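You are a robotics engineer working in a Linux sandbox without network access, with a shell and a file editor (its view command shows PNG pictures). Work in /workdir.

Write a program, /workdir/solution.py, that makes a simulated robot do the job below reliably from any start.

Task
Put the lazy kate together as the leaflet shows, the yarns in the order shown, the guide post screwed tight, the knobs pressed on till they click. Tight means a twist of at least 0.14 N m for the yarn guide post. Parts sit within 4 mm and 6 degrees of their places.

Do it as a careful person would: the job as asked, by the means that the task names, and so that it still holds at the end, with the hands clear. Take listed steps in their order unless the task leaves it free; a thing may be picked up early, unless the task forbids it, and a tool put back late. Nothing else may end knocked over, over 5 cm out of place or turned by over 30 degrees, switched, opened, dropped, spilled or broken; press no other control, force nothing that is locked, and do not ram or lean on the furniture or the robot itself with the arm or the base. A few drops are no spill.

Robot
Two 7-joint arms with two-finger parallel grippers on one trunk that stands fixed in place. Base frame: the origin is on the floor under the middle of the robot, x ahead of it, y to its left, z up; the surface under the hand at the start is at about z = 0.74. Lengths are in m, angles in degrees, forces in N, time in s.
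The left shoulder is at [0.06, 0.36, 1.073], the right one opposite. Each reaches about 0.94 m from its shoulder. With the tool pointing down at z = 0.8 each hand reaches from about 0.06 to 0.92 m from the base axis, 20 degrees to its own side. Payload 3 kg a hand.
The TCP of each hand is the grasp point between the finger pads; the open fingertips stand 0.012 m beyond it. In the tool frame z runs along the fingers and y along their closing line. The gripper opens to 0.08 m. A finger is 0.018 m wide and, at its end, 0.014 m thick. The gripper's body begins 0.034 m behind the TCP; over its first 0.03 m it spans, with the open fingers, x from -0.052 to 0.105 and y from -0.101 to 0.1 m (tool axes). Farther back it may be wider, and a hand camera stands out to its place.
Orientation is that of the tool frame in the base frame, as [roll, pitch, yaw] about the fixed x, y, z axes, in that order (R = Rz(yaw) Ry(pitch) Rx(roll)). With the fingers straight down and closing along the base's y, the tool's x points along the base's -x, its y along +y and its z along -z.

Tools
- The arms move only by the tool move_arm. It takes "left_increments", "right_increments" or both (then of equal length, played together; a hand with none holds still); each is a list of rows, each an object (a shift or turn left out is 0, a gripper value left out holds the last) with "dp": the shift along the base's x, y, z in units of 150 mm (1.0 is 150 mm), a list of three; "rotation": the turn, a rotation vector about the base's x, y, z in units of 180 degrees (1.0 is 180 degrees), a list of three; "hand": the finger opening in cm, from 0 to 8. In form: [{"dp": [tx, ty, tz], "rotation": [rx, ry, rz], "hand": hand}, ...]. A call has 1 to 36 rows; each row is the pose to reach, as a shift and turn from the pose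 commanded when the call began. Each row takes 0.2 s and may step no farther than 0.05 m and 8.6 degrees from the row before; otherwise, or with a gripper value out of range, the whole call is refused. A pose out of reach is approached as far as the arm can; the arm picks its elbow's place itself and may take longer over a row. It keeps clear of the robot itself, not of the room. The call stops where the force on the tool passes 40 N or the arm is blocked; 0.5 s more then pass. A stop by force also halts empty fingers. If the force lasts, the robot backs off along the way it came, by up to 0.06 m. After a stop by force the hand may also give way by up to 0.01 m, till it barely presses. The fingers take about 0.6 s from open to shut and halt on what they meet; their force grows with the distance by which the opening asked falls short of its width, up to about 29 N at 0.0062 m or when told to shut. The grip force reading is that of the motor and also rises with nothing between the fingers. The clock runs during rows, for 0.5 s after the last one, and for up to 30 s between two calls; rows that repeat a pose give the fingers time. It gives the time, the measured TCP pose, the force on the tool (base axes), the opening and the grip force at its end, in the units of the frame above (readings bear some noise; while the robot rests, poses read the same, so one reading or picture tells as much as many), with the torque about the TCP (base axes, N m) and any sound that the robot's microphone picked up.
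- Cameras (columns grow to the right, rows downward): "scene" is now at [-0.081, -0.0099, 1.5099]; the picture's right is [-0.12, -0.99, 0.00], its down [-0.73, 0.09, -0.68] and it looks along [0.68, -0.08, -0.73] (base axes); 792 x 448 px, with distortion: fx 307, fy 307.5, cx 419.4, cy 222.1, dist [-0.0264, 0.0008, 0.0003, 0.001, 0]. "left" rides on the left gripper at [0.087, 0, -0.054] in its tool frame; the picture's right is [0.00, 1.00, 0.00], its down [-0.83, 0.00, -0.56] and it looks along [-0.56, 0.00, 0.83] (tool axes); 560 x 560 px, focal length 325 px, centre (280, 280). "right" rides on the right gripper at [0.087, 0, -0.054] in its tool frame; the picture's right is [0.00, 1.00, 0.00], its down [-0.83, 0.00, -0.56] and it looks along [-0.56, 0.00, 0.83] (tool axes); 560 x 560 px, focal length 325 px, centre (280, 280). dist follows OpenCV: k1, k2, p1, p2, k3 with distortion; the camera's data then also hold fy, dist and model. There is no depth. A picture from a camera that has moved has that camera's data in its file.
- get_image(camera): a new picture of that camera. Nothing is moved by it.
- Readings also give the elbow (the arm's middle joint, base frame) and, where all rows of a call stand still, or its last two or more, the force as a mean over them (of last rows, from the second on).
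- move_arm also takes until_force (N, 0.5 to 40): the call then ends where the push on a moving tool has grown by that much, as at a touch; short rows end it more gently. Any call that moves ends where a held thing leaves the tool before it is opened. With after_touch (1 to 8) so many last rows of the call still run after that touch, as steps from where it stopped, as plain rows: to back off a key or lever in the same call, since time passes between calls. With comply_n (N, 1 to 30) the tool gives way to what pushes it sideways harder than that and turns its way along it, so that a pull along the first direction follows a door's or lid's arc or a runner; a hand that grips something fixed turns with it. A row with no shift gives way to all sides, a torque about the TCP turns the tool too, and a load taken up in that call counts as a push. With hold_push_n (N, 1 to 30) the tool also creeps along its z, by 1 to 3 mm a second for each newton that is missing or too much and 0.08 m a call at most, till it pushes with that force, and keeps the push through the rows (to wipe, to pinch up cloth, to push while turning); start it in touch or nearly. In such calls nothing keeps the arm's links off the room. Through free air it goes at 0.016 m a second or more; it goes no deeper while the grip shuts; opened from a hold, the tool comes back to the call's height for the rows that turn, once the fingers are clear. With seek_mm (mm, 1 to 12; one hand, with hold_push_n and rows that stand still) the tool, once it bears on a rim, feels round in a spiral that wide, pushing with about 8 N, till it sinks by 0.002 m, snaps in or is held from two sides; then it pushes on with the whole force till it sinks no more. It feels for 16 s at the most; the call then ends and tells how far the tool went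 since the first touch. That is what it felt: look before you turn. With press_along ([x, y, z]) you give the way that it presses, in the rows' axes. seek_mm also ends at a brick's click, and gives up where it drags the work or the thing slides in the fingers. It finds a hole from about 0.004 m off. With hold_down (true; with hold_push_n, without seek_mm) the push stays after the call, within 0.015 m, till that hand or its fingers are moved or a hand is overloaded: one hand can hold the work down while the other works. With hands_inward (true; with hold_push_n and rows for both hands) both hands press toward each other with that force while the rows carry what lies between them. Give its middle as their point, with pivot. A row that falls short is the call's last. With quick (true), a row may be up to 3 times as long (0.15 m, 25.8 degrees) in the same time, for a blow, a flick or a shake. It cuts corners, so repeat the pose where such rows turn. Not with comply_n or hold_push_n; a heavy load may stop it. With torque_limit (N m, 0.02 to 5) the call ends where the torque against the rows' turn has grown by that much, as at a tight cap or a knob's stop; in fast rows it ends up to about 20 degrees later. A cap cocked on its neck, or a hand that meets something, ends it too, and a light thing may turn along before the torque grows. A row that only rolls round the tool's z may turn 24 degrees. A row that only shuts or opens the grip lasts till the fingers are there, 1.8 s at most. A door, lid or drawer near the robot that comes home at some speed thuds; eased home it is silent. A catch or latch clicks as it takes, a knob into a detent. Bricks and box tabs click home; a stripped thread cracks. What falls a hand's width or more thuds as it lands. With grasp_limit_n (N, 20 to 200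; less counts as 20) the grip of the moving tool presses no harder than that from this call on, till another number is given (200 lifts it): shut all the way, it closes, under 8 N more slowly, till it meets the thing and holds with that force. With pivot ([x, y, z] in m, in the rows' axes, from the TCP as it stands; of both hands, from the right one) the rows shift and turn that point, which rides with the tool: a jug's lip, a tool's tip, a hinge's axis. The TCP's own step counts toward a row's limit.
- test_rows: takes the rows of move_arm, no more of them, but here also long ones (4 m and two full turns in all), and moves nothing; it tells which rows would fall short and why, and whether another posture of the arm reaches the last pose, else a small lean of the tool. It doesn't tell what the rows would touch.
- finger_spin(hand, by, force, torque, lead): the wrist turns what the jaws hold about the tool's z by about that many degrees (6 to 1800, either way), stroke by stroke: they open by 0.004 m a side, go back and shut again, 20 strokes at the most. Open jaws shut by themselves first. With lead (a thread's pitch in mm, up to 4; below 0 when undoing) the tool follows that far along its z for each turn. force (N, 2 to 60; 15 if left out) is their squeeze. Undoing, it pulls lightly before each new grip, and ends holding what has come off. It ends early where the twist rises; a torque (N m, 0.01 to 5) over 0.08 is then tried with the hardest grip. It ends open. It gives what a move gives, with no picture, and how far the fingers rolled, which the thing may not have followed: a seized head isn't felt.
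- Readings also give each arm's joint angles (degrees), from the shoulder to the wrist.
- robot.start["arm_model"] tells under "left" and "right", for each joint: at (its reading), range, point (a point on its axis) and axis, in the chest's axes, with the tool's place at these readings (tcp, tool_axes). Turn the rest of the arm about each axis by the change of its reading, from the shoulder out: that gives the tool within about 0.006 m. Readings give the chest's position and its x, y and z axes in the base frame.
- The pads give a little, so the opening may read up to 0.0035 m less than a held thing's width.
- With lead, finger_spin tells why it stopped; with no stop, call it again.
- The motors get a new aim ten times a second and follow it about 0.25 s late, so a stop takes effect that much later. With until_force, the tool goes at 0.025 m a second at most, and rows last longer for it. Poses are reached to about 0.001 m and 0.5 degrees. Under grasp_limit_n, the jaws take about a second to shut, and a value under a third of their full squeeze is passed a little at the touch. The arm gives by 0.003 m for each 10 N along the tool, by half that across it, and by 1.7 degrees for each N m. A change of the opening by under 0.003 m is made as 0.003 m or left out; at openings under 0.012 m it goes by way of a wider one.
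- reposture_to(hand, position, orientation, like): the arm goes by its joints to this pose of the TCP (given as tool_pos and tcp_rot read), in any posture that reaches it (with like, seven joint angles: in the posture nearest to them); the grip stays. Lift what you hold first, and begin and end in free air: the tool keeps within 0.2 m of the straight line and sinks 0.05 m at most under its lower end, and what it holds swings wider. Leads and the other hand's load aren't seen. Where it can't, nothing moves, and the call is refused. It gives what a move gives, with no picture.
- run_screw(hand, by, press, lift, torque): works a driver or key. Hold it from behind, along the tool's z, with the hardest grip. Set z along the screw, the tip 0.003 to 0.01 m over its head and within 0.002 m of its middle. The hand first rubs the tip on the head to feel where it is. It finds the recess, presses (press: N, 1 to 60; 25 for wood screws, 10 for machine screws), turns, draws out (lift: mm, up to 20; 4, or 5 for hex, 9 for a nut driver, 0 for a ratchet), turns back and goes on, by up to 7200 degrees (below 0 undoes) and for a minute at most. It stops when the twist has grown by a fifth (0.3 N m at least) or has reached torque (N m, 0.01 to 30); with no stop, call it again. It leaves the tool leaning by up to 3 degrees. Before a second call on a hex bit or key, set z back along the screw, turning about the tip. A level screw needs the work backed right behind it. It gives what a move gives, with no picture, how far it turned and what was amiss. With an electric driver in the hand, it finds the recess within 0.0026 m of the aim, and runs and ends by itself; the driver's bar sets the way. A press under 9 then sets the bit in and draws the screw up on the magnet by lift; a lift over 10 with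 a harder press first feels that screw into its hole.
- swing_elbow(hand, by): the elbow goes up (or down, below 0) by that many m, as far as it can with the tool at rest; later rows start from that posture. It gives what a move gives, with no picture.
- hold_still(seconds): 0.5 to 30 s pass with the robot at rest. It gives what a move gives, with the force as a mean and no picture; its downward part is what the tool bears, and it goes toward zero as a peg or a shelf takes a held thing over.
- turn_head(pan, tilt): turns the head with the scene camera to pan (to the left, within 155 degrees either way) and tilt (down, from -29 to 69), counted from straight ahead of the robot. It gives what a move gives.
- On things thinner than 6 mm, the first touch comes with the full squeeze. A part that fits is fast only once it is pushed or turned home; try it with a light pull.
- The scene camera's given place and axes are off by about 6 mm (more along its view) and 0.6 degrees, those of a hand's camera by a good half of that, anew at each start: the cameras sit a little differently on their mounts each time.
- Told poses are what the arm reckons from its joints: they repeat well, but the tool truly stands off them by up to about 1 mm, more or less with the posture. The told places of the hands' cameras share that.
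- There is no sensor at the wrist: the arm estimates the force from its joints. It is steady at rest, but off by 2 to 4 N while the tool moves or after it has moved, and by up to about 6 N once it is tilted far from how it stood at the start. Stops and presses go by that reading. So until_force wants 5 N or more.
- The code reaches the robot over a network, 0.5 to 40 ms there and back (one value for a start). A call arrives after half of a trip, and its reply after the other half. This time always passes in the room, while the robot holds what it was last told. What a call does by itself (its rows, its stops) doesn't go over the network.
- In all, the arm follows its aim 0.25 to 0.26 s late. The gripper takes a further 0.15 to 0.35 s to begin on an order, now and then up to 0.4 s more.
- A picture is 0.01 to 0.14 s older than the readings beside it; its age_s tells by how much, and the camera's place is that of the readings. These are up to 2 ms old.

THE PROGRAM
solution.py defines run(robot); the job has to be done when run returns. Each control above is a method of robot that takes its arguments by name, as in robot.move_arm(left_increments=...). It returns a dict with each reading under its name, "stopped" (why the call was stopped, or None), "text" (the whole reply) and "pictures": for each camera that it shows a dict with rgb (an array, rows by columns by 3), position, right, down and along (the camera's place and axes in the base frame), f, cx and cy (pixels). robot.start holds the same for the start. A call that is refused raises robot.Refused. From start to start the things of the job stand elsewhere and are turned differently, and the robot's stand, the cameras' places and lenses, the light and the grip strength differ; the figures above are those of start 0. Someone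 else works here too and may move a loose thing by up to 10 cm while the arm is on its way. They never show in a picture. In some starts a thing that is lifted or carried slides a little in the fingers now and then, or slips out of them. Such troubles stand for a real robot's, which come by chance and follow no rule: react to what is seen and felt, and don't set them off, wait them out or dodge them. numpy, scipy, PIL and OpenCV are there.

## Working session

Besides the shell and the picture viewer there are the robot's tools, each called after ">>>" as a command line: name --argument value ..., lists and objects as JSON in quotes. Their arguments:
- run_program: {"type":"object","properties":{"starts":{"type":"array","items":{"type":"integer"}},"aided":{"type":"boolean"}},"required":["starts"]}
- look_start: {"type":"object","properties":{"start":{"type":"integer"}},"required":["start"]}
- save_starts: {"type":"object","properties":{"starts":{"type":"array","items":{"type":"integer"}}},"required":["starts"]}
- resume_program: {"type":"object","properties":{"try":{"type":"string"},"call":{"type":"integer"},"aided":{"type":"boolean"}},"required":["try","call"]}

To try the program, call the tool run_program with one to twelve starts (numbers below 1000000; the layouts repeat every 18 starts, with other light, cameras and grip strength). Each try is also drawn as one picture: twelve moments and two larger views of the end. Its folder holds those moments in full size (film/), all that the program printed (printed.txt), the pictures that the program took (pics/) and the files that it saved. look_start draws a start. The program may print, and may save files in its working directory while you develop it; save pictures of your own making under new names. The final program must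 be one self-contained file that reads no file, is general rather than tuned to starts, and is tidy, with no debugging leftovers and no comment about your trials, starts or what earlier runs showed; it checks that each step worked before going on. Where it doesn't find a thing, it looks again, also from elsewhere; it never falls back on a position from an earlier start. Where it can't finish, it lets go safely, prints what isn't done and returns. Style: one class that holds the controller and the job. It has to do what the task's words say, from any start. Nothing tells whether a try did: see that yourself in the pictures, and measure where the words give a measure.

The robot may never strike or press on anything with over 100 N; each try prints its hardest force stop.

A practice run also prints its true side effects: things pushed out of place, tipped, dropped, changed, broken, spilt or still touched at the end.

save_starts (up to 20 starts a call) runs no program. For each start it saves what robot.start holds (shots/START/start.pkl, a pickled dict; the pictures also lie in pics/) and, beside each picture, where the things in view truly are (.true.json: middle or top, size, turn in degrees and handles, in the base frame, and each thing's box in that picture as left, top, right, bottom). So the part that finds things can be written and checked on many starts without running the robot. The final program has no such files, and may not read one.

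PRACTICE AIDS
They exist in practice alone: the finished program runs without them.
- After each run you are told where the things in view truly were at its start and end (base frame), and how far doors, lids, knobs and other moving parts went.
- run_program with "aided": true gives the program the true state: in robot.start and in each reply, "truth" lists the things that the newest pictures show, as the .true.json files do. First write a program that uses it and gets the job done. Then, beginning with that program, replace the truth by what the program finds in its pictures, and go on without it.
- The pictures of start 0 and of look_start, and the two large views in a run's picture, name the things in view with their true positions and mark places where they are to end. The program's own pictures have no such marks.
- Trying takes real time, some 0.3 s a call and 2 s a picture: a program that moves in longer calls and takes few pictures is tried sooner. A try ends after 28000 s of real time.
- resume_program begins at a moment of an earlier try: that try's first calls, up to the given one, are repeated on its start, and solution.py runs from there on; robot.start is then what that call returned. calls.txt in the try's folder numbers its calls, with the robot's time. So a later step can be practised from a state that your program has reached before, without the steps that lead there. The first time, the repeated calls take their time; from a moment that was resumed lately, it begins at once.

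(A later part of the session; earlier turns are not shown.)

View /workdir/dev/o.png

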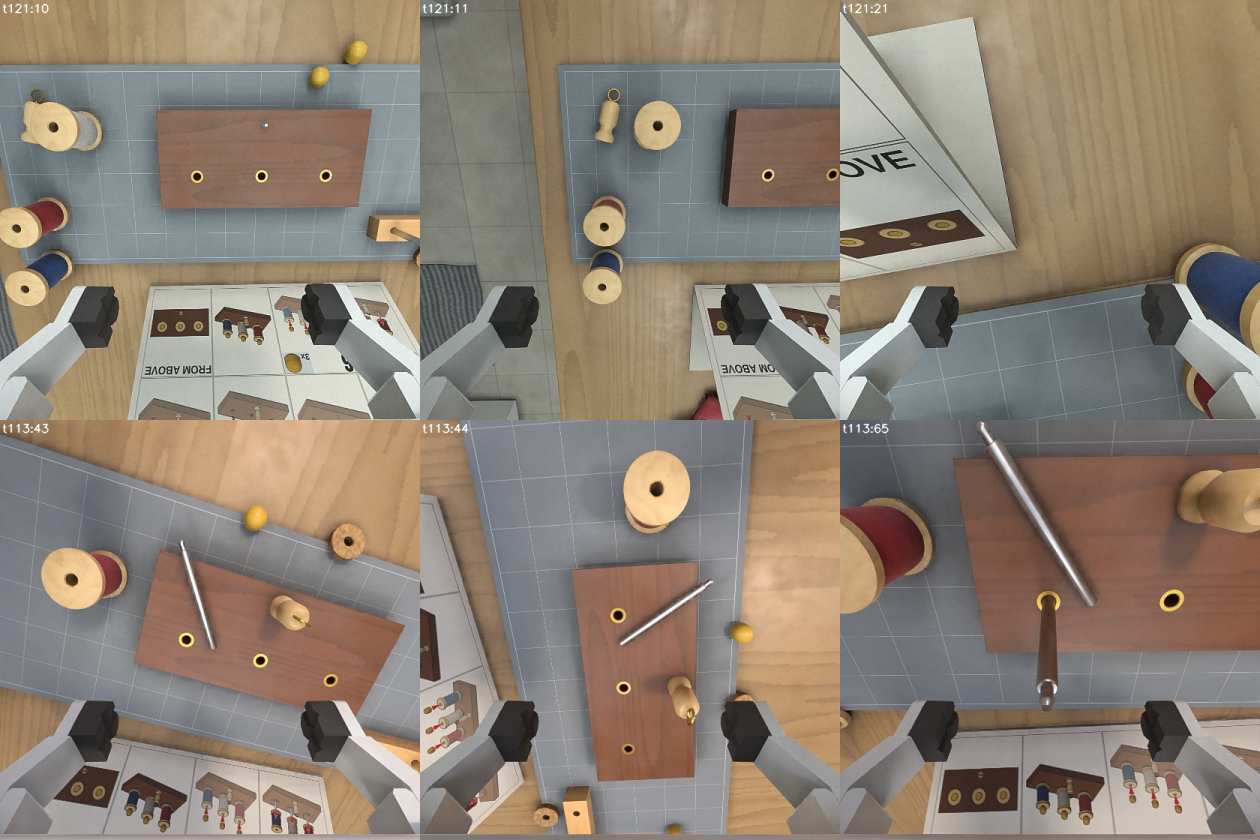

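```bash
cd /workdir && wc -l src/*.py dev/debug.py && cat src/a_head.py src/b_geom.py src/c_view.py
```

```text
  108 src/a_head.py
  223 src/b_geom.py
  150 src/c_view.py
  242 src/d_find.py
  404 src/e_plan.py
  593 src/f_job.py
   94 dev/debug.py
 1814 total
"""Assemble a lazy kate: guide post, spindles, cork pads, yarn bobbins and end knobs.

Each hand camera is calibrated on the brass bushes of the base. All loose parts are solids of
revolution, and are measured by fitting their outlines to the edges in the pictures, on the table
as well as in the fingers. Lengths are in m and angles in degrees unless a name says otherwise.
"""
from itertools import combinations, islice, product
from types import SimpleNamespace as Record

import cv2
import numpy as np
from scipy.ndimage import maximum_filter
from scipy.optimize import least_squares
from scipy.spatial.transform import Rotation

MM = 0.001
UP = np.array([0.0, 0.0, 1.0])
TABLE_Z = 0.74

# ---------------------------------------------------------------------------- the kit
# Base, board and leaflet have their origins in the middle of their faces. x leads away from the
# stud, away from the robot and up the page; y leads to the left.
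BASE_HALF = np.array([70.0, 150.0]) * MM
BASE_HEIGHT = 29.5 * MM
BUSHES = np.array([[22.0, 95.0, 0.0], [22.0, 0.0, 0.0], [22.0, -95.0, 0.0]]) * MM
BUSH_RADIUS = 9 * MM
BUSH_DEPTH = 22 * MM
STUD = np.array([-48.0, 0.0, 0.0]) * MM
BOARD_HALF = np.array([155.0, 400.0]) * MM
BOARD_HEIGHT = 8 * MM
RACK_HALF = np.array([18.0, 80.0]) * MM
RACK_SLOTS = np.array([[90.0, 215.0, 26.0], [90.0, 270.0, 26.0], [90.0, 325.0, 26.0]]) * MM
LEAFLET_HALF = np.array([150.0, 210.0]) * MM
LEAFLET_SLOPE = 60.0
LEAFLET_YARNS = np.array([[-66.0, -29.0, 0.0], [-71.0, -52.5, 0.0], [-76.0, -76.0, 0.0]]) * MM
EYELET = Record(height=65.5 * MM, radius=7.8 * MM, wire=1.3 * MM)


def solid(name, profile, length, width, grip, **facts):
    """A kind of part, from the (radius, height) corners of its outline, listed from its foot.

    length is from foot to top, width is what the fingers span, and grip is the height at which
    they take it from the top and from the side; all are given in mm. rests are the ways its axis
    may point at rest. tone is its colour (see tone_at) on the (radius, height) rings in skin.
    crease is the least bend of its outline that shows as an edge, and slant is how far from its
    axis the fingers may point while it is put in its place.
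    """
    corners = np.array(profile, float) * MM
    run = np.roll(corners, -1, axis=0) - corners
    normals = np.c_[run[:, 1], -run[:, 0]] / np.linalg.norm(run, axis=1)[:, None]
    cell = 0.25 * MM
    size = np.ceil(corners.max(axis=0) / cell).astype(int) + 1
    section = np.zeros((size[1], size[0]), np.uint8)
    cv2.fillPoly(section, [np.round(corners / cell).astype(np.int32)], 1)
    return Record(name=name, corners=corners, normals=normals, section=section, cell=cell,
                  radius=corners[:, 0].max(), height=corners[:, 1].max(), length=length * MM,
                  width=width * MM, grip=np.array(grip) * MM, **facts)


def leaning(lean, step, span=360):
    """Directions that lean so far from the vertical, in steps round the compass."""
    a, b = np.radians(lean), np.radians(np.arange(0, span, step))
    return list(np.c_[np.sin(a) * np.cos(b), np.sin(a) * np.sin(b), np.full(len(b), np.cos(a))])


POST = solid("guide post",
             [(3, 0), (13.8, 0), (13.8, 7.8), (9.2, 13.8), (9.2, 19.6), (13, 25.6), (13, 49.8),
              (8.4, 55), (0, 55), (0, 12), (3, 12)],
             length=55, width=26, grip=(44, 37), count=1, reversible=False, slant=12, crease=60,
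             rests=[UP] + leaning(90, 12), tone=(0.21, 0.36),
             skin=[(14.3, 4), (9.7, 17), (13.5, 30), (13.5, 45), (7, 55.5)])
SPINDLE = solid("spindle",
                [(0, 0), (4, 0), (5, 1), (5, 115), (3.4, 116), (2.7, 116), (2.7, 122.5),
                 (3.6, 124.6), (2.2, 127), (0, 127)],
                length=127, width=10, grip=(100, 85), count=3, reversible=False, slant=80,
                crease=60, rests=[UP] + leaning(90, 4, 180), tone=None, skin=[])
PAD = solid("cork pad", [(5.6, 0), (21, 0), (21, 6.5), (5.6, 6.5)],
            length=9, width=42, grip=(13, 9), count=3, reversible=True, slant=32, crease=60,
            rests=[UP] + leaning(18, 90), tone=(0.28, 0.41), skin=[(14, -0.5), (14, 7)])
BOBBIN = solid("bobbin",
               [(5.5, 0), (28, 0), (28, 7.3), (23.6, 7.3), (23.6, 69.5), (28, 69.5), (28, 76.8),
                (5.5, 76.8)],
               length=80, width=56, grip=(73, 75), count=3, reversible=True, slant=32, crease=60,
               rests=[UP] + leaning(13, 90) + leaning(90, 12, 180), tone=(0.20, 0.34),
               skin=[(17, -0.5), (28.5, 3.6), (28.5, 73), (17, 77.3)])
KNOB = solid("knob",
             [(4, 0), (8.4, 0), (12.1, 2.8), (12.1, 13.8), (10.6, 18), (8.3, 20.5), (3.2, 22.3),
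              (0, 22.3), (0, 13), (4, 13)],
             length=22.3, width=24.5, grip=(13.5, 10.5), count=3, reversible=False, slant=32,
             crease=30, rests=[UP, -UP] + leaning(90, 45), tone=(0.25, 0.84),
             skin=[(7, -0.5), (12.6, 8), (7, 21.7)])


def seat(shape, name, index, place, foot, mouth, entry):
    """A part's place on the base.

    foot is the height in mm of its foot there, mouth that at which its foot meets the stud, bush
    or spindle, and entry is how far past the mouth it is sure to be on its way home.
    """
    return Record(shape=shape, name=name, index=index, entry=entry * MM, travel=(mouth - foot) * MM,
                  middle=place + UP * (foot * MM + shape.length / 2), mouth=place + UP * mouth * MM)


SEATS = [seat(POST, "guide post", None, STUD, 0, 14, 6)] + [
    seat(shape, f"{side} {shape.name}", index, BUSHES[index], *heights)
    for shape, heights in ((SPINDLE, (-22, 0, 8)), (PAD, (0, 105, 18)), (BOBBIN, (9, 105, 30)),
                           (KNOB, (94, 105, 3)))
    for index, side in ((2, "right"), (1, "middle"), (0, "left"))]


# ---------------------------------------------------------------------------- geometry
def unit(v):
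    return v / np.maximum(np.linalg.norm(v, axis=-1, keepdims=True), 1e-12)


def turn(axis, degrees):
    """The rotation about the x, y or z axis."""
    i = "xyz".index(axis)
    j, k = (i + 1) % 3, (i + 2) % 3
    axes = np.eye(3)
    axes[j, j] = axes[k, k] = np.cos(np.radians(degrees))
    axes[k, j], axes[j, k] = np.sin(np.radians(degrees)), -np.sin(np.radians(degrees))
    return axes


def turn_between(a, b):
    """The rotation vector in degrees that takes the axes of pose a to those of pose b."""
    return Rotation.from_matrix(b.R @ a.R.T).as_rotvec(degrees=True)


def angle_between(a, b):
    return np.degrees(np.arccos(np.clip(unit(a) @ unit(b), -1.0, 1.0)))


def turn_onto(a, b):
    """The shortest rotation that takes direction a to direction b."""
    about = np.cross(a, b)
    if np.linalg.norm(about) < 1e-9:
        about = np.cross(a, [0.6, 0.8, 0.0] if abs(a[2]) > 0.5 else UP)
    return Rotation.from_rotvec(unit(about) * angle_between(a, b), degrees=True).as_matrix()


def heading(v):
    return np.degrees(np.arctan2(v[1], v[0]))


def pose(position, axes=None):
    return Record(p=np.array(position, float), R=np.eye(3) if axes is None else np.array(axes))


def to_world(frame, points):
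    return frame.p + np.asarray(points) @ frame.R.T


def to_local(frame, points):
    return (np.asarray(points) - frame.p) @ frame.R


def compose(frame, inner):
    return pose(to_world(frame, inner.p), frame.R @ inner.R)


def relative(frame, outer):
    return pose(to_local(frame, outer.p), frame.R.T @ outer.R)


def shifted(frame, by):
    return pose(frame.p + by, frame.R)


def placed(shape, frame, yarn=None, **facts):
    """A part of some kind at a pose; the pose is that of its middle, with z along its axis."""
    return Record(shape=shape, p=frame.p, R=frame.R, yarn=yarn, **facts)


def circle(radius, height, count):
    """Points of a level circle about the z axis, and its tangents there."""
    a = np.arange(count) * 2 * np.pi / count
    return (np.c_[radius * np.cos(a), radius * np.sin(a), np.full(count, height)],
            np.c_[-np.sin(a), np.cos(a), np.zeros(count)])


def segment(a, b, spacing):
    """Points along a straight edge, and its tangents there."""
    a, b = np.asarray(a, float), np.asarray(b, float)
    count = max(1, round(np.linalg.norm(b - a) / spacing))
    return a + np.outer((np.arange(count) + 0.5) / count, b - a), np.tile(unit(b - a), (count, 1))


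def rectangle(half, spacing):
    corners = np.array([[1, 1, 0], [-1, 1, 0], [-1, -1, 0], [1, -1, 0]]) * np.r_[half, 0.0]
    return joined([segment(corners[i - 1], corners[i], spacing) for i in range(4)])


def joined(edges):
    return np.vstack([e[0] for e in edges]), np.vstack([e[1] for e in edges])


def moved(edges, by):
    return edges[0] + by, edges[1]


def base_edges(spacing):
    rings = [moved(circle(BUSH_RADIUS, 0.0, round(0.2 / spacing)), bush) for bush in BUSHES]
    return joined(rings + [moved(rectangle(BASE_HALF, spacing), -0.7 * MM * UP)])


def board_edges(spacing):
    return joined([rectangle(BOARD_HALF, spacing),
                   moved(rectangle(RACK_HALF, spacing / 2), RACK_SLOTS[1])])


def leaflet_edges(spacing):
    rules = [((-0.14, y, 0), (0.122, y, 0)) for y in (-0.1, 0.0, 0.1)]
    rules += [((x, -0.2, 0), (x, 0.2, 0)) for x in (-0.009, 0.122)]
    return joined([rectangle(LEAFLET_HALF, spacing)] + [segment(*r, 2 * spacing) for r in rules])


def inside(shape, points):
    """Which points, given from the middle of a solid, lie within it."""
    r = np.round(np.hypot(points[..., 0], points[..., 1]) / shape.cell).astype(int)
    h = np.round((points[..., 2] + shape.height / 2) / shape.cell).astype(int)
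    rows, columns = shape.section.shape
    return (h >= 0) & (h < rows) & (r < columns) & (shape.section[h % rows, r % columns] > 0)


def unhidden(shape, points, eye):
    """Which points on a solid are not hidden from the eye by the solid itself."""
    steps = np.arange(1.5 * MM, max(shape.height, 2 * shape.radius), 1.5 * MM)
    rays = points[:, None] + unit(eye - points)[:, None] * steps[:, None]
    return ~inside(shape, rays).any(axis=1)


def outline(shape, eye, spacing=2 * MM):
    """The silhouette and the sharp rims of a solid as seen from the eye, all from its middle."""
    corners = shape.corners - [0.0, shape.height / 2]
    distance, bearing = np.hypot(eye[0], eye[1]), np.arctan2(eye[1], eye[0])
    points, tangents, outward = [], [], []
    for i, (r, h) in enumerate(corners):
        before, after = shape.normals[i - 1], shape.normals[i]
        if r > 0:
            ring, along = circle(r, h, max(12, round(2 * np.pi * r / spacing)))
            radial = ring * [1, 1, 0] / r
            sight = np.c_[((eye - ring) * radial).sum(axis=1), np.full(len(ring), eye[2] - h)]
            faces = np.c_[sight @ before > 0, sight @ after > 0]
            convex = before[0] * after[1] - before[1] * after[0] > 0
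            sharp = before @ after < np.cos(np.radians(shape.crease))
            keep = (faces.all(axis=1) & sharp) | (faces.any(axis=1) & ~faces.all(axis=1) & convex)
            mean = unit(before + after)
            points.append(ring[keep])
            tangents.append(along[keep])
            outward.append((radial * mean[0] + UP * mean[1])[keep])
        r2, h2 = corners[(i + 1) % len(corners)]
        if after[0] > 0.05 and r + r2 > 0:
            cosine = (r - after[1] * (eye[2] - h) / after[0]) / max(distance, 1e-9)
            for side in (-1, 1) if abs(cosine) < 1 else ():
                a = bearing + side * np.arccos(cosine)
                radial = np.array([np.cos(a), np.sin(a), 0.0])
                line, along = segment(radial * r + UP * h, radial * r2 + UP * h2, spacing)
                points.append(line)
                tangents.append(along)
                outward.append(np.tile(radial * after[0] + UP * after[1], (len(line), 1)))
    points, tangents, outward = np.vstack(points), np.vstack(tangents), np.vstack(outward)
    keep = unhidden(shape, points + outward * 0.5 * MM, eye)
    return points[keep], tangents[keep]


def facing(shape, rings, eye):
    """Points on these (radius, height) rings of a solid, given in mm, that the eye sees well."""
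    points = np.vstack([circle(r * MM, h * MM - shape.height / 2, 10)[0] for r, h in rings])
    sight = unit(eye - points)
    return points[unhidden(shape, points, eye) & inside(shape, points - 1.5 * MM * sight)]


def eyelet_outline(eye):
    """The silhouette of the post's eyelet, which lies in the post's plane y = 0."""
    ring, along = (e @ turn("x", 90) for e in circle(EYELET.radius, 0.0, 32))
    ring = ring + UP * (EYELET.height - POST.length / 2)
    across = EYELET.wire * unit(np.cross(along, eye - ring))
    return joined([(ring + across, along), (ring - across, along)])


def surface(part):
    """Points spread over the outside of a part."""
    shape = part.shape
    heights = np.linspace(0.0, shape.height, int(shape.height / (6 * MM)) + 2)
    rows = shape.section[np.minimum(np.round(heights / shape.cell).astype(int), len(shape.section) - 1)]
    radii = (rows * np.arange(rows.shape[1])).max(axis=1) * shape.cell
    rings = [(r, (h / shape.height - 0.5) * shape.length) for r, h in zip(radii, heights)]
    if shape is POST:
        rings += [(r * MM, EYELET.height - shape.length / 2 + h * MM) for r, h in ((9, 0), (4, 9))]
    return to_world(part, np.vstack([circle(r, h, 6 + int(r / MM))[0] for r, h in rings]))


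def drop_of(shape, axis):
    """How far a solid reaches below its middle when its axis points this way."""
    r, h = (shape.corners - [0.0, shape.height / 2]).T
    return np.max(r * np.hypot(axis[0], axis[1]) - h * axis[2] * shape.length / shape.height)


def rest_height(shape, axis):
    """The height of a solid's middle over its support; an upright spindle stands in a hole."""
    return drop_of(shape, axis) - (BUSH_DEPTH if shape is SPINDLE and axis[2] > 0.9 else 0.0)


def floor_under(slabs, points):
    """The height of the table, or of the highest of these (frame, half size) tops, under points."""
    floor = np.full(np.shape(points)[:-1], TABLE_Z)
    for frame, half in slabs:
        over = (np.abs(to_local(frame, points)[..., :2]) < half).all(axis=-1)
        floor = np.where(over, np.maximum(floor, frame.p[2]), floor)
    return floor


def hand_boxes(gap):
    """The hand as boxes (low corner, high corner) in the tool frame; the fingers come first."""
    g = gap / 2 / MM
    boxes = [[(-9, g, -9), (9, g + 15, 12)], [(-9, -g - 15, -9), (9, -g, 12)],
             [(-12, g + 7, -36), (12, g + 28, -6)], [(-12, -g - 28, -36), (12, -g - 7, -6)],
             [(-23, -102, -60), (23, 102, -34.5)],      # palm
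             [(-32, -104, -110), (32, 104, -60)],       # body
             [(-53, -21, -81), (-23, 21, -42)],         # block on the body's back
             [(70, -18, -82), (108, 18, -47)],          # camera
             [(20, -10, -100), (80, 10, -62)],          # its bracket
             [(-75, -75, -150), (75, 75, -112)],        # flange and cable
             [(-60, -60, -290), (60, 60, -150)]]        # wrist
    return np.array(boxes) * MM


def box_corners(boxes):
    return np.where(list(product((False, True), repeat=3)), boxes[:, 1:], boxes[:, :1])


# ---------------------------------------------------------------------------- pictures
def remounted(told, mount):
    """A camera's pose, corrected by a shift and a rotation vector in its own axes."""
    return pose(to_world(told, mount[:3]), told.R @ Rotation.from_rotvec(mount[3:]).as_matrix())


def make_view(picture, mount):
    """A picture with its camera, and its gradients of brightness and of colour."""
    u, _, vt = np.linalg.svd(np.c_[picture["right"], picture["down"], picture["along"]])
    told = pose(picture["position"], u @ vt)
    rgb = np.asarray(picture["rgb"], np.float32)
    smooth = cv2.GaussianBlur(rgb, (0, 0), 0.8)
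    grey = smooth.mean(axis=2)
    logs = np.log(cv2.GaussianBlur(rgb, (0, 0), 1.1) + 12.0)
    channels = np.dstack([grey, logs[..., 0] - logs[..., 1], logs[..., 1] - logs[..., 2]])
    gain = np.dstack([1.0 / (cv2.GaussianBlur(grey, (0, 0), 4.0) + 20.0),
                      np.full_like(grey, 2.0), np.full_like(grey, 1.5)])
    gx, gy = (cv2.Sobel(channels, cv2.CV_32F, *d, ksize=3, scale=0.125) * gain
              for d in ((1, 0), (0, 1)))
    return Record(told=told, camera=remounted(told, mount), f=picture["f"], rgb=smooth,
                  centre=np.array([picture["cx"], picture["cy"]]), gx=gx, gy=gy,
                  free=np.ones(grey.shape, np.float32), maps=None, white=np.zeros(2))


def project(view, points, camera=None):
    local = to_local(camera or view.camera, points)
    return local[..., :2] / np.maximum(local[..., 2:], 1e-4) * view.f + view.centre


def sample(image, pixels, outside=0.0):
    """Bilinear samples of an image at an array of pixels."""
    flat = pixels.reshape(-1, 2).astype(np.float32)
    padded = np.zeros((-(-max(len(flat), 1) // 1024) * 1024, 2), np.float32)
    padded[:len(flat)] = flat
    values = cv2.remap(image, padded.reshape(-1, 1024, 2), None, cv2.INTER_LINEAR,
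                       borderValue=(outside,) * 4)
    return values.reshape(len(padded), -1)[:len(flat)].reshape(pixels.shape[:-1] + image.shape[2:])


def in_sight(view, points):
    """Which points fall within the picture and clear of the hand."""
    return sample(view.free, project(view, points)) > 0.99


def image_edges(view, points, tangents):
    """Pixels and unit normals of edges in the picture."""
    pixels = project(view, points)
    along = unit(project(view, points + 0.2 * MM * tangents) - pixels)
    return pixels, np.stack([along[..., 1], -along[..., 0]], axis=-1)


def edge_strength(view, pixels, normals):
    """How well the picture shows an edge with these normals at these pixels, from 0 to 1."""
    gx, gy = sample(view.gx, pixels), sample(view.gy, pixels)
    across = ((gx * normals[..., :1] + gy * normals[..., 1:]) ** 2).sum(axis=-1)
    along = (gx * gx + gy * gy).sum(axis=-1) - across
    size = np.sqrt(np.maximum(across - 2.0 * along, 0.0))
    return size / (size + 0.035)


def fit_edges(edges_of, start, views, slack, reaches=(5.0, 3.0, 2.0, 1.5, 1.5), prior=None,
              floor=-np.inf):
    """Move a model until its edges lie on those of the pictures.

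    edges_of(eye) gives the model's edges in its own frame. slack is how far it may be expected to
    be from the prior pose: along, then about, the columns of slack's frame (m and degrees).
    Edges lower than floor are taken as hidden.
    """
    prior = prior or start
    now = pose(start.p, start.R)
    frame, spread = slack
    both = np.kron(np.eye(2), frame)
    stiffness = both @ np.diag(np.r_[spread[:3], np.radians(spread[3:])] ** -2.0) @ both.T
    for reach in reaches:
        rows, gaps, weights = [np.zeros((0, 6))], [np.zeros(0)], [np.zeros(0)]
        for view in views:
            points, tangents = edges_of(to_local(now, view.camera.p))
            points, tangents = to_world(now, points), tangents @ now.R.T
            seen = in_sight(view, points) & (points[:, 2] > floor)
            points, tangents = points[seen], tangents[seen]
            pixels, normals = image_edges(view, points, tangents)
            offsets = np.arange(-1.6 * reach - 0.5, 1.6 * reach + 0.6, 0.5)
            strength = edge_strength(view, pixels[:, None] + offsets[:, None] * normals[:, None],
                                     normals[:, None])
            left, middle, right = strength[:, :-2], strength[:, 1:-1], strength[:, 2:]
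            merit = middle * np.exp(-0.5 * (offsets[1:-1] / reach) ** 2)
            merit[(middle < left) | (middle < right)] = 0.0
            best = (np.arange(len(points)), merit.argmax(axis=1))
            bend = np.maximum(2 * middle[best] - left[best] - right[best], 1e-6)
            gaps.append(offsets[1:-1][best[1]]
                        + np.clip(0.25 * (right[best] - left[best]) / bend, -0.25, 0.25))
            weights.append(np.where(merit[best] > 0, middle[best], 0.0) ** 2)
            local = to_local(view.camera, points)
            pull = np.c_[normals, -(normals * local[:, :2]).sum(axis=1) / local[:, 2]]
            pull = pull @ view.camera.R.T * view.f / local[:, 2:]
            rows.append(np.c_[pull, np.cross(points - now.p, pull)])
        rows, gaps, weights = np.vstack(rows), np.concatenate(gaps), np.concatenate(weights)
        astray = np.r_[now.p - prior.p, Rotation.from_matrix(now.R @ prior.R.T).as_rotvec()]
        step = np.zeros(6)
        for scale in np.geomspace(reach, max(0.6, reach / 3), 4):
            trust = weights / (1 + ((gaps - rows @ step) / scale) ** 2) ** 2
            step = np.linalg.solve(rows.T * trust @ rows + stiffness,
                                   rows.T @ (trust * gaps) - stiffness @ astray)
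        now = pose(now.p + step[:3], Rotation.from_rotvec(step[3:]).as_matrix() @ now.R)
    now.count = len(gaps)
    agreement = np.sqrt(weights) * np.exp(-0.5 * ((gaps - rows @ step) / 0.7) ** 2)
    now.score = agreement.sum() / max(len(gaps), 15)
    return now


def level_grid(middle, half, z, cell):
    """A grid of points on a level plane: rows run along x, columns along y."""
    xs, ys = (np.arange(m - h, m + h, cell) for m, h in zip(middle[:2], half))
    return np.dstack(np.meshgrid(xs, ys, [z], indexing="ij"))


def peaks(score, floor, size, most):
    """Indices of the highest local maxima of a map."""
    found = np.argwhere((score == maximum_filter(score, size)) & (score > floor))
    return [tuple(i) for i in found[np.argsort(-score[tuple(found.T)])][:most]]


def calibrate(views, pixels, base):
    """The camera's correction and the base's pose that explain the bushes in several views."""
    def misses(x):
        bushes = to_world(pose(x[6:9], turn("z", x[9])), BUSHES)
        errors = [project(view, bushes, remounted(view.told, x[:6])) - seen
                  for view, seen in zip(views, pixels)]
        return np.r_[np.ravel(errors), 0.2 * x[:3] / (4 * MM), 0.2 * x[3:6] / np.radians(0.5)]

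    start = np.r_[np.zeros(6), base.p, heading(base.R[:, 0])]
    fit = least_squares(misses, start, loss="soft_l1", f_scale=0.5, x_scale=[MM] * 9 + [1.0])
    return fit.x[:6], pose(fit.x[6:9], turn("z", fit.x[9])), np.sqrt(np.mean(fit.fun ** 2))


def mask_out(view, points, margin=5):
    """Mark the picture of a convex thing as hidden."""
    hull = cv2.convexHull(np.clip(project(view, points), -5000, 5000).round().astype(np.int32))
    cv2.fillConvexPoly(view.free, hull, 0.0)
    cv2.polylines(view.free, [hull], True, 0.0, margin)


def hiding(view, parts):
    """A copy of a view in which these parts are marked as hidden."""
    view = Record(**{**vars(view), "free": view.free.copy()})
    for part in parts:
        mask_out(view, surface(part), 3)
    return view
```

```bash
cd /workdir && cat src/d_find.py
```

```text
# ---------------------------------------------------------------------------- finding things
def edge_maps(view):
    """Edge strength by direction, widened by a pixel; what is hidden counts as undecided."""
    if view.maps is None:
        pixels = np.dstack(np.meshgrid(*map(np.arange, view.free.shape[::-1])))
        view.maps = [cv2.dilate(edge_strength(view, pixels, np.float32([np.cos(a), np.sin(a)])),
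                                np.ones((3, 3))) for a in np.arange(8) * np.pi / 8]
    return np.pad(np.where(view.free > 0, view.maps, 0.25), ((0, 0), (1, 1), (1, 1)),
                  constant_values=0.25)


def match(view, maps, points, tangents, places):
    """The mean edge strength of a model that is shifted to each of several nearby places."""
    normals = image_edges(view, places.mean(axis=0) + points, tangents)[1]
    direction = np.round(np.arctan2(normals[:, 1], normals[:, 0]) * 8 / np.pi).astype(int) % 8
    local = np.float32(to_local(view.camera, places))[:, None] + np.float32(points @ view.camera.R)
    scale = view.f / np.maximum(local[..., 2], 1e-4)
    u, v = (np.clip(local[..., i] * scale + (view.centre[i] + 1.5), 0, maps.shape[2 - i] - 1)
            for i in (0, 1))
    return maps[direction, v.astype(int), u.astype(int)].mean(axis=1)


def search_grid(view, middle, half):
    """A level grid about a point that is fine enough for this picture, and its tiles."""
    cell = 2.3 * np.linalg.norm(view.camera.p - middle) / view.f
    grid = level_grid(middle, half, middle[2], cell)
    corners = product(range(0, grid.shape[0], 50), range(0, grid.shape[1], 50))
    return grid, cell, [np.s_[i:i + 50, j:j + 50] for i, j in corners]


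def find_flat(view, edges, guess, half, yaws):
    """The pose of a flat model, shifted and turned from a guess, that suits the picture."""
    maps, (grid, _, tiles) = edge_maps(view), search_grid(view, guess.p, half)
    best = (-1.0, None)
    for yaw, rise, tile in product(yaws, (-5 * MM, 0.0, 5 * MM), tiles):
        axes, places = turn("z", yaw) @ guess.R, grid[tile].reshape(-1, 3) + rise * UP
        scores = match(view, maps, *(e @ axes.T for e in edges(15 * MM)), places)
        if scores.max() > best[0]:
            best = (scores.max(), pose(places[scores.argmax()], axes))
    return fit_flat([view], edges, best[1], 5 * MM)


def fit_flat(views, edges, start, give):
    slack = (np.eye(3), [give, give, give, 0.05, 0.05, 2.0])
    return fit_edges(lambda eye, model=edges(4 * MM): model, start, views, slack)


def fit_bush(views, middle):
    slack = (np.eye(3), [2 * MM, 2 * MM, 0.2 * MM, 0.01, 0.01, 0.01])
    return fit_edges(lambda eye: circle(BUSH_RADIUS, 0.0, 48), pose(middle), views, slack,
                     (2.0, 1.5, 1.5))


def tone_at(view, points):
    """The colour at these points as log red/green and log green/blue, against the grey board."""
    logs = np.log(sample(view.rgb, project(view, points)) + 1.0)
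    return logs[..., :2] - logs[..., 1:] - view.white


def likeness(view, shape, points):
    """From 0 to 1, how well the colours at these points suit a kind of part."""
    miss = (tone_at(view, points) - shape.tone) / [0.07, 0.04 + 0.16 * shape.tone[1]]
    return np.exp(-0.5 * (miss ** 2).sum(axis=-1))


def seen_skin(part, rings, view):
    points = to_world(part, facing(part.shape, rings, to_local(part, view.camera.p)))
    return points[in_sight(view, points)]


def read_yarns(view, leaflet):
    """The colours of the yarns in the leaflet's picture of the finished kate, or None."""
    patch = level_grid((0, 0), (4 * MM, 3 * MM), 0.0, MM).reshape(-1, 3)
    points = to_world(leaflet, LEAFLET_YARNS[:, None] + patch)
    tones = np.median(tone_at(view, points), axis=1)
    distinct = min(np.linalg.norm(a - b) for a, b in combinations(tones, 2)) > 0.25
    return tones if distinct and in_sight(view, points).all() else None


def yarn_of(bobbin, views, yarns):
    """Which of the leaflet's yarns is on a bobbin; None if too little of it shows."""
    rings = [(24.1, h) for h in range(14, 66, 6)]
    tones = np.vstack([tone_at(view, seen_skin(bobbin, rings, view)) for view in views])
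    if len(tones) < 8:
        return None
    return int(np.linalg.norm(yarns - np.median(tones, axis=0), axis=1).argmin())


def scan(view, shape, middle, half, slabs, most):
    """The poses at rest around a point in which a kind of part suits the picture best."""
    maps, (grid, cell, tiles) = edge_maps(view), search_grid(view, middle, half)
    grid[..., 2] = floor_under(slabs, grid)
    scores = np.zeros((len(shape.rests),) + grid.shape[:2])
    for tile, (axis, score) in product(tiles, zip(shape.rests, scores)):
        axes, lift = turn_onto(UP, axis), rest_height(shape, axis)
        places = grid[tile] + lift * UP
        eye = (view.camera.p - places.mean(axis=(0, 1))) @ axes
        weight = in_sight(view, places).astype(float)
        if weight.any() and shape.skin:
            skin = facing(shape, shape.skin, eye) @ axes.T
            skin = skin[::len(skin) // 8 + 1]
            weight *= likeness(view, shape, places[:, :, None] + skin).mean(axis=2)
        worth = weight > 0.25
        if worth.any():
            points, tangents = (e @ axes.T for e in outline(shape, eye, 4 * MM))
            keep = points[:, 2] > -lift - MM
            score[tile][worth] = (match(view, maps, points[keep], tangents[keep], places[worth])
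                                  * weight[worth] ** 0.3)
    spots = peaks(scores.max(axis=0), 0.3, int(20 * MM / cell) | 1, most)
    axes = [shape.rests[scores[:, i, j].argmax()] for i, j in spots]
    return [pose(grid[spot] + rest_height(shape, axis) * UP, turn_onto(UP, axis))
            for spot, axis in zip(spots, axes)]


def fit_part(shape, start, views, slack, **options):
    """Fit a part's outline, and judge the colour within it."""
    fit = fit_edges(lambda eye: outline(shape, eye), start, views, slack, **options)
    part = placed(shape, fit, score=fit.score, colour=1.0)
    if shape.skin:
        colours = np.concatenate([likeness(view, shape, seen_skin(part, shape.skin, view))
                                  for view in views])
        part.colour = colours.sum() / max(len(colours), 1)
    return part


def fit_eyelet(post, views):
    """The post's axes, turned about its own axis so that x lies in the plane of the eyelet."""
    slack = (post.R, [0.2 * MM, 0.2 * MM, 0.5 * MM, 0.2, 0.2, 10.0])
    fits = [fit_edges(eyelet_outline, pose(post.p, post.R @ turn("z", spin)), views, slack,
                      (4.0, 2.0, 1.5)) for spin in range(0, 180, 10)]
    x = max(fits, key=lambda fit: fit.score).R[:, 0]
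    return post.R @ turn("z", heading(x @ post.R))


def on_leaflet(view, leaflet, point):
    """Whether a point would be hidden by the leaflet, so that what shows there is only printed."""
    eye, spot = to_local(leaflet, [view.camera.p, point])
    crossing = eye + (spot - eye) * eye[2] / (eye[2] - spot[2])
    return spot[2] < 0 < eye[2] and (np.abs(crossing[:2]) < LEAFLET_HALF).all()


def floor_for(shape, guess, scene):
    """The height under which a part's edges are hidden: an upright spindle stands in a hole."""
    return floor_under(scene.slabs, guess.p) + MM if shape is SPINDLE and guess.R[2, 2] > 0.9 else 0.0


def is_sure(part):
    return part.score * part.colour ** 0.5 > 0.36 and part.colour > 0.5


def spot_parts(view, scene, shape, middle, half):
    """The parts of a kind that one picture shows around a point, besides the known ones."""
    found = []
    slack = (np.eye(3), [4 * MM, 4 * MM, 3 * MM, 8.0, 8.0, 8.0])
    for guess in scan(view, shape, middle, half, scene.slabs, 8):
        part = fit_part(shape, guess, [view], slack, reaches=(3.0, 2.0, 1.5),
                        floor=floor_for(shape, guess, scene))
        if (is_sure(part) and in_sight(view, part.p) and not on_leaflet(view, scene.leaflet, part.p)
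                and (shape is not SPINDLE or spindle_is_real(view, scene, part))):
            found.append(part)
            mask_out(view, surface(part), 3)
    return found


def spindle_is_real(view, scene, spindle):
    """Any two lines look like a spindle, so it has to stand in a hole or show where it ends."""
    if spindle.R[2, 2] > 0.9:
        return np.linalg.norm((scene.holes - spindle.p)[:, :2], axis=1).min() < 6 * MM
    return False


def refit_part(part, views, scene):
    """The best pose of a part in close pictures, and by how much it beats quite other poses."""
    shape = part.shape
    starts = [part] + scan(views[0], shape, part.p, (25 * MM, 25 * MM), scene.slabs, 2)
    if shape is KNOB or shape is PAD or (shape is BOBBIN and part.R[2, 2] > 0.5):
        starts += [pose(part.p, turn_onto(UP, axis)) for axis in shape.rests
                   if shape is KNOB or axis[2] > 0.5]
    elif part.R[2, 2] < 0.5:
        starts += [pose(start.p, start.R @ turn("x", 180)) for start in starts]
    slack = (np.eye(3), [6 * MM, 6 * MM, 5 * MM, 12.0, 12.0, 12.0])
    fits = [fit_part(shape, start, views, slack, reaches=(8.0, 5.0, 3.0, 2.0, 1.5, 1.5),
                     floor=floor_for(shape, start, scene)) for start in starts]
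    best = max(fits, key=lambda fit: fit.score)
    if shape.reversible and best.R[2, 2] < 0:
        best.R = best.R @ turn("x", 180)
    alike = (np.abs if shape.reversible else np.array)([fit.R[:, 2] @ best.R[:, 2] for fit in fits])
    return best, best.score - max([0.0] + [fit.score for fit, a in zip(fits, alike) if a < 0.8])


def fit_held(held, views):
    """The pose of a part in the fingers, in the tool's frame.

    A hand's camera can't judge well how far off the part is. So it is taken to lie as it did,
    unless the pictures show clearly that it has slid or swivelled.
    """
    views = [Record(**{**vars(view), "camera": relative(view.tool, view.camera)}) for view in views]
    shape, pinch = held.shape, to_local(held, held.p * [0, 1, 0])
    axes = turn("y", -slant_of(held))
    swivels = (0,) if shape is KNOB else (0, -8, 8, -18, 18)    # a knob looks alike either way

    def edges(eye):
        return moved(outline(shape, eye + pinch), -pinch)

    def fit(slide, swivel, give):
        start = pose(to_world(held, pinch + slide * MM * UP), turn("y", swivel) @ held.R)
        slack = (axes, [0.25 * MM * give, 0.8 * MM, 0.6 * MM * give,
                        1.5, 0.4 * (give if len(swivels) > 1 else 1), 1.5])
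        return fit_edges(edges, start, views, slack, (3.0 + give, 4.0, 2.5, 1.5, 1.5))

    as_before = fit(0, 0, 1)
    changed = max((fit(slide, swivel, 5) for slide, swivel in
                   product((3, 0, -3, -7, -12, -18), swivels)), key=lambda f: f.score)
    best = changed if changed.score > as_before.score + 0.12 else as_before
    part = placed(shape, compose(best, pose(-pinch)), held.yarn, score=best.score)
    part.rival = (as_before.score, changed.score, compose(changed, pose(-pinch)))
    if shape is POST:
        part.R = fit_eyelet(part, views)
    return part


def fit_tip(views, base, seat):
    """The top of a seat's spindle, which may lean a little in its bush."""
    foot = pose(to_world(base, BUSHES[seat.index] - BUSH_DEPTH * UP))
    middle = UP * SPINDLE.length / 2
    floor = to_world(base, seat.middle)[2] - seat.shape.length / 2 - 5 * MM
    slack = (np.eye(3), [0.7 * MM, 0.7 * MM, 0.7 * MM, 1.5, 1.5, 0.01])

    def edges(eye):
        spindle = moved(outline(SPINDLE, eye - middle, MM), middle)
        if seat.shape is not KNOB:
            return spindle
        bobbin = UP * (BUSH_DEPTH + PAD.length + BOBBIN.length / 2)
        return joined([spindle, moved(outline(BOBBIN, eye - bobbin), bobbin)])

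    fits = [fit_edges(edges, pose(foot.p, turn_onto(UP, axis)), views, slack, prior=foot,
                      reaches=(3.0, 2.0, 1.5, 1.5), floor=floor - 8 * MM * (seat.shape is KNOB))
            for axis in [UP] + leaning(1.3, 60)]
    best = max(fits, key=lambda fit: fit.score)
    return to_world(best, 2 * middle), best.score
```

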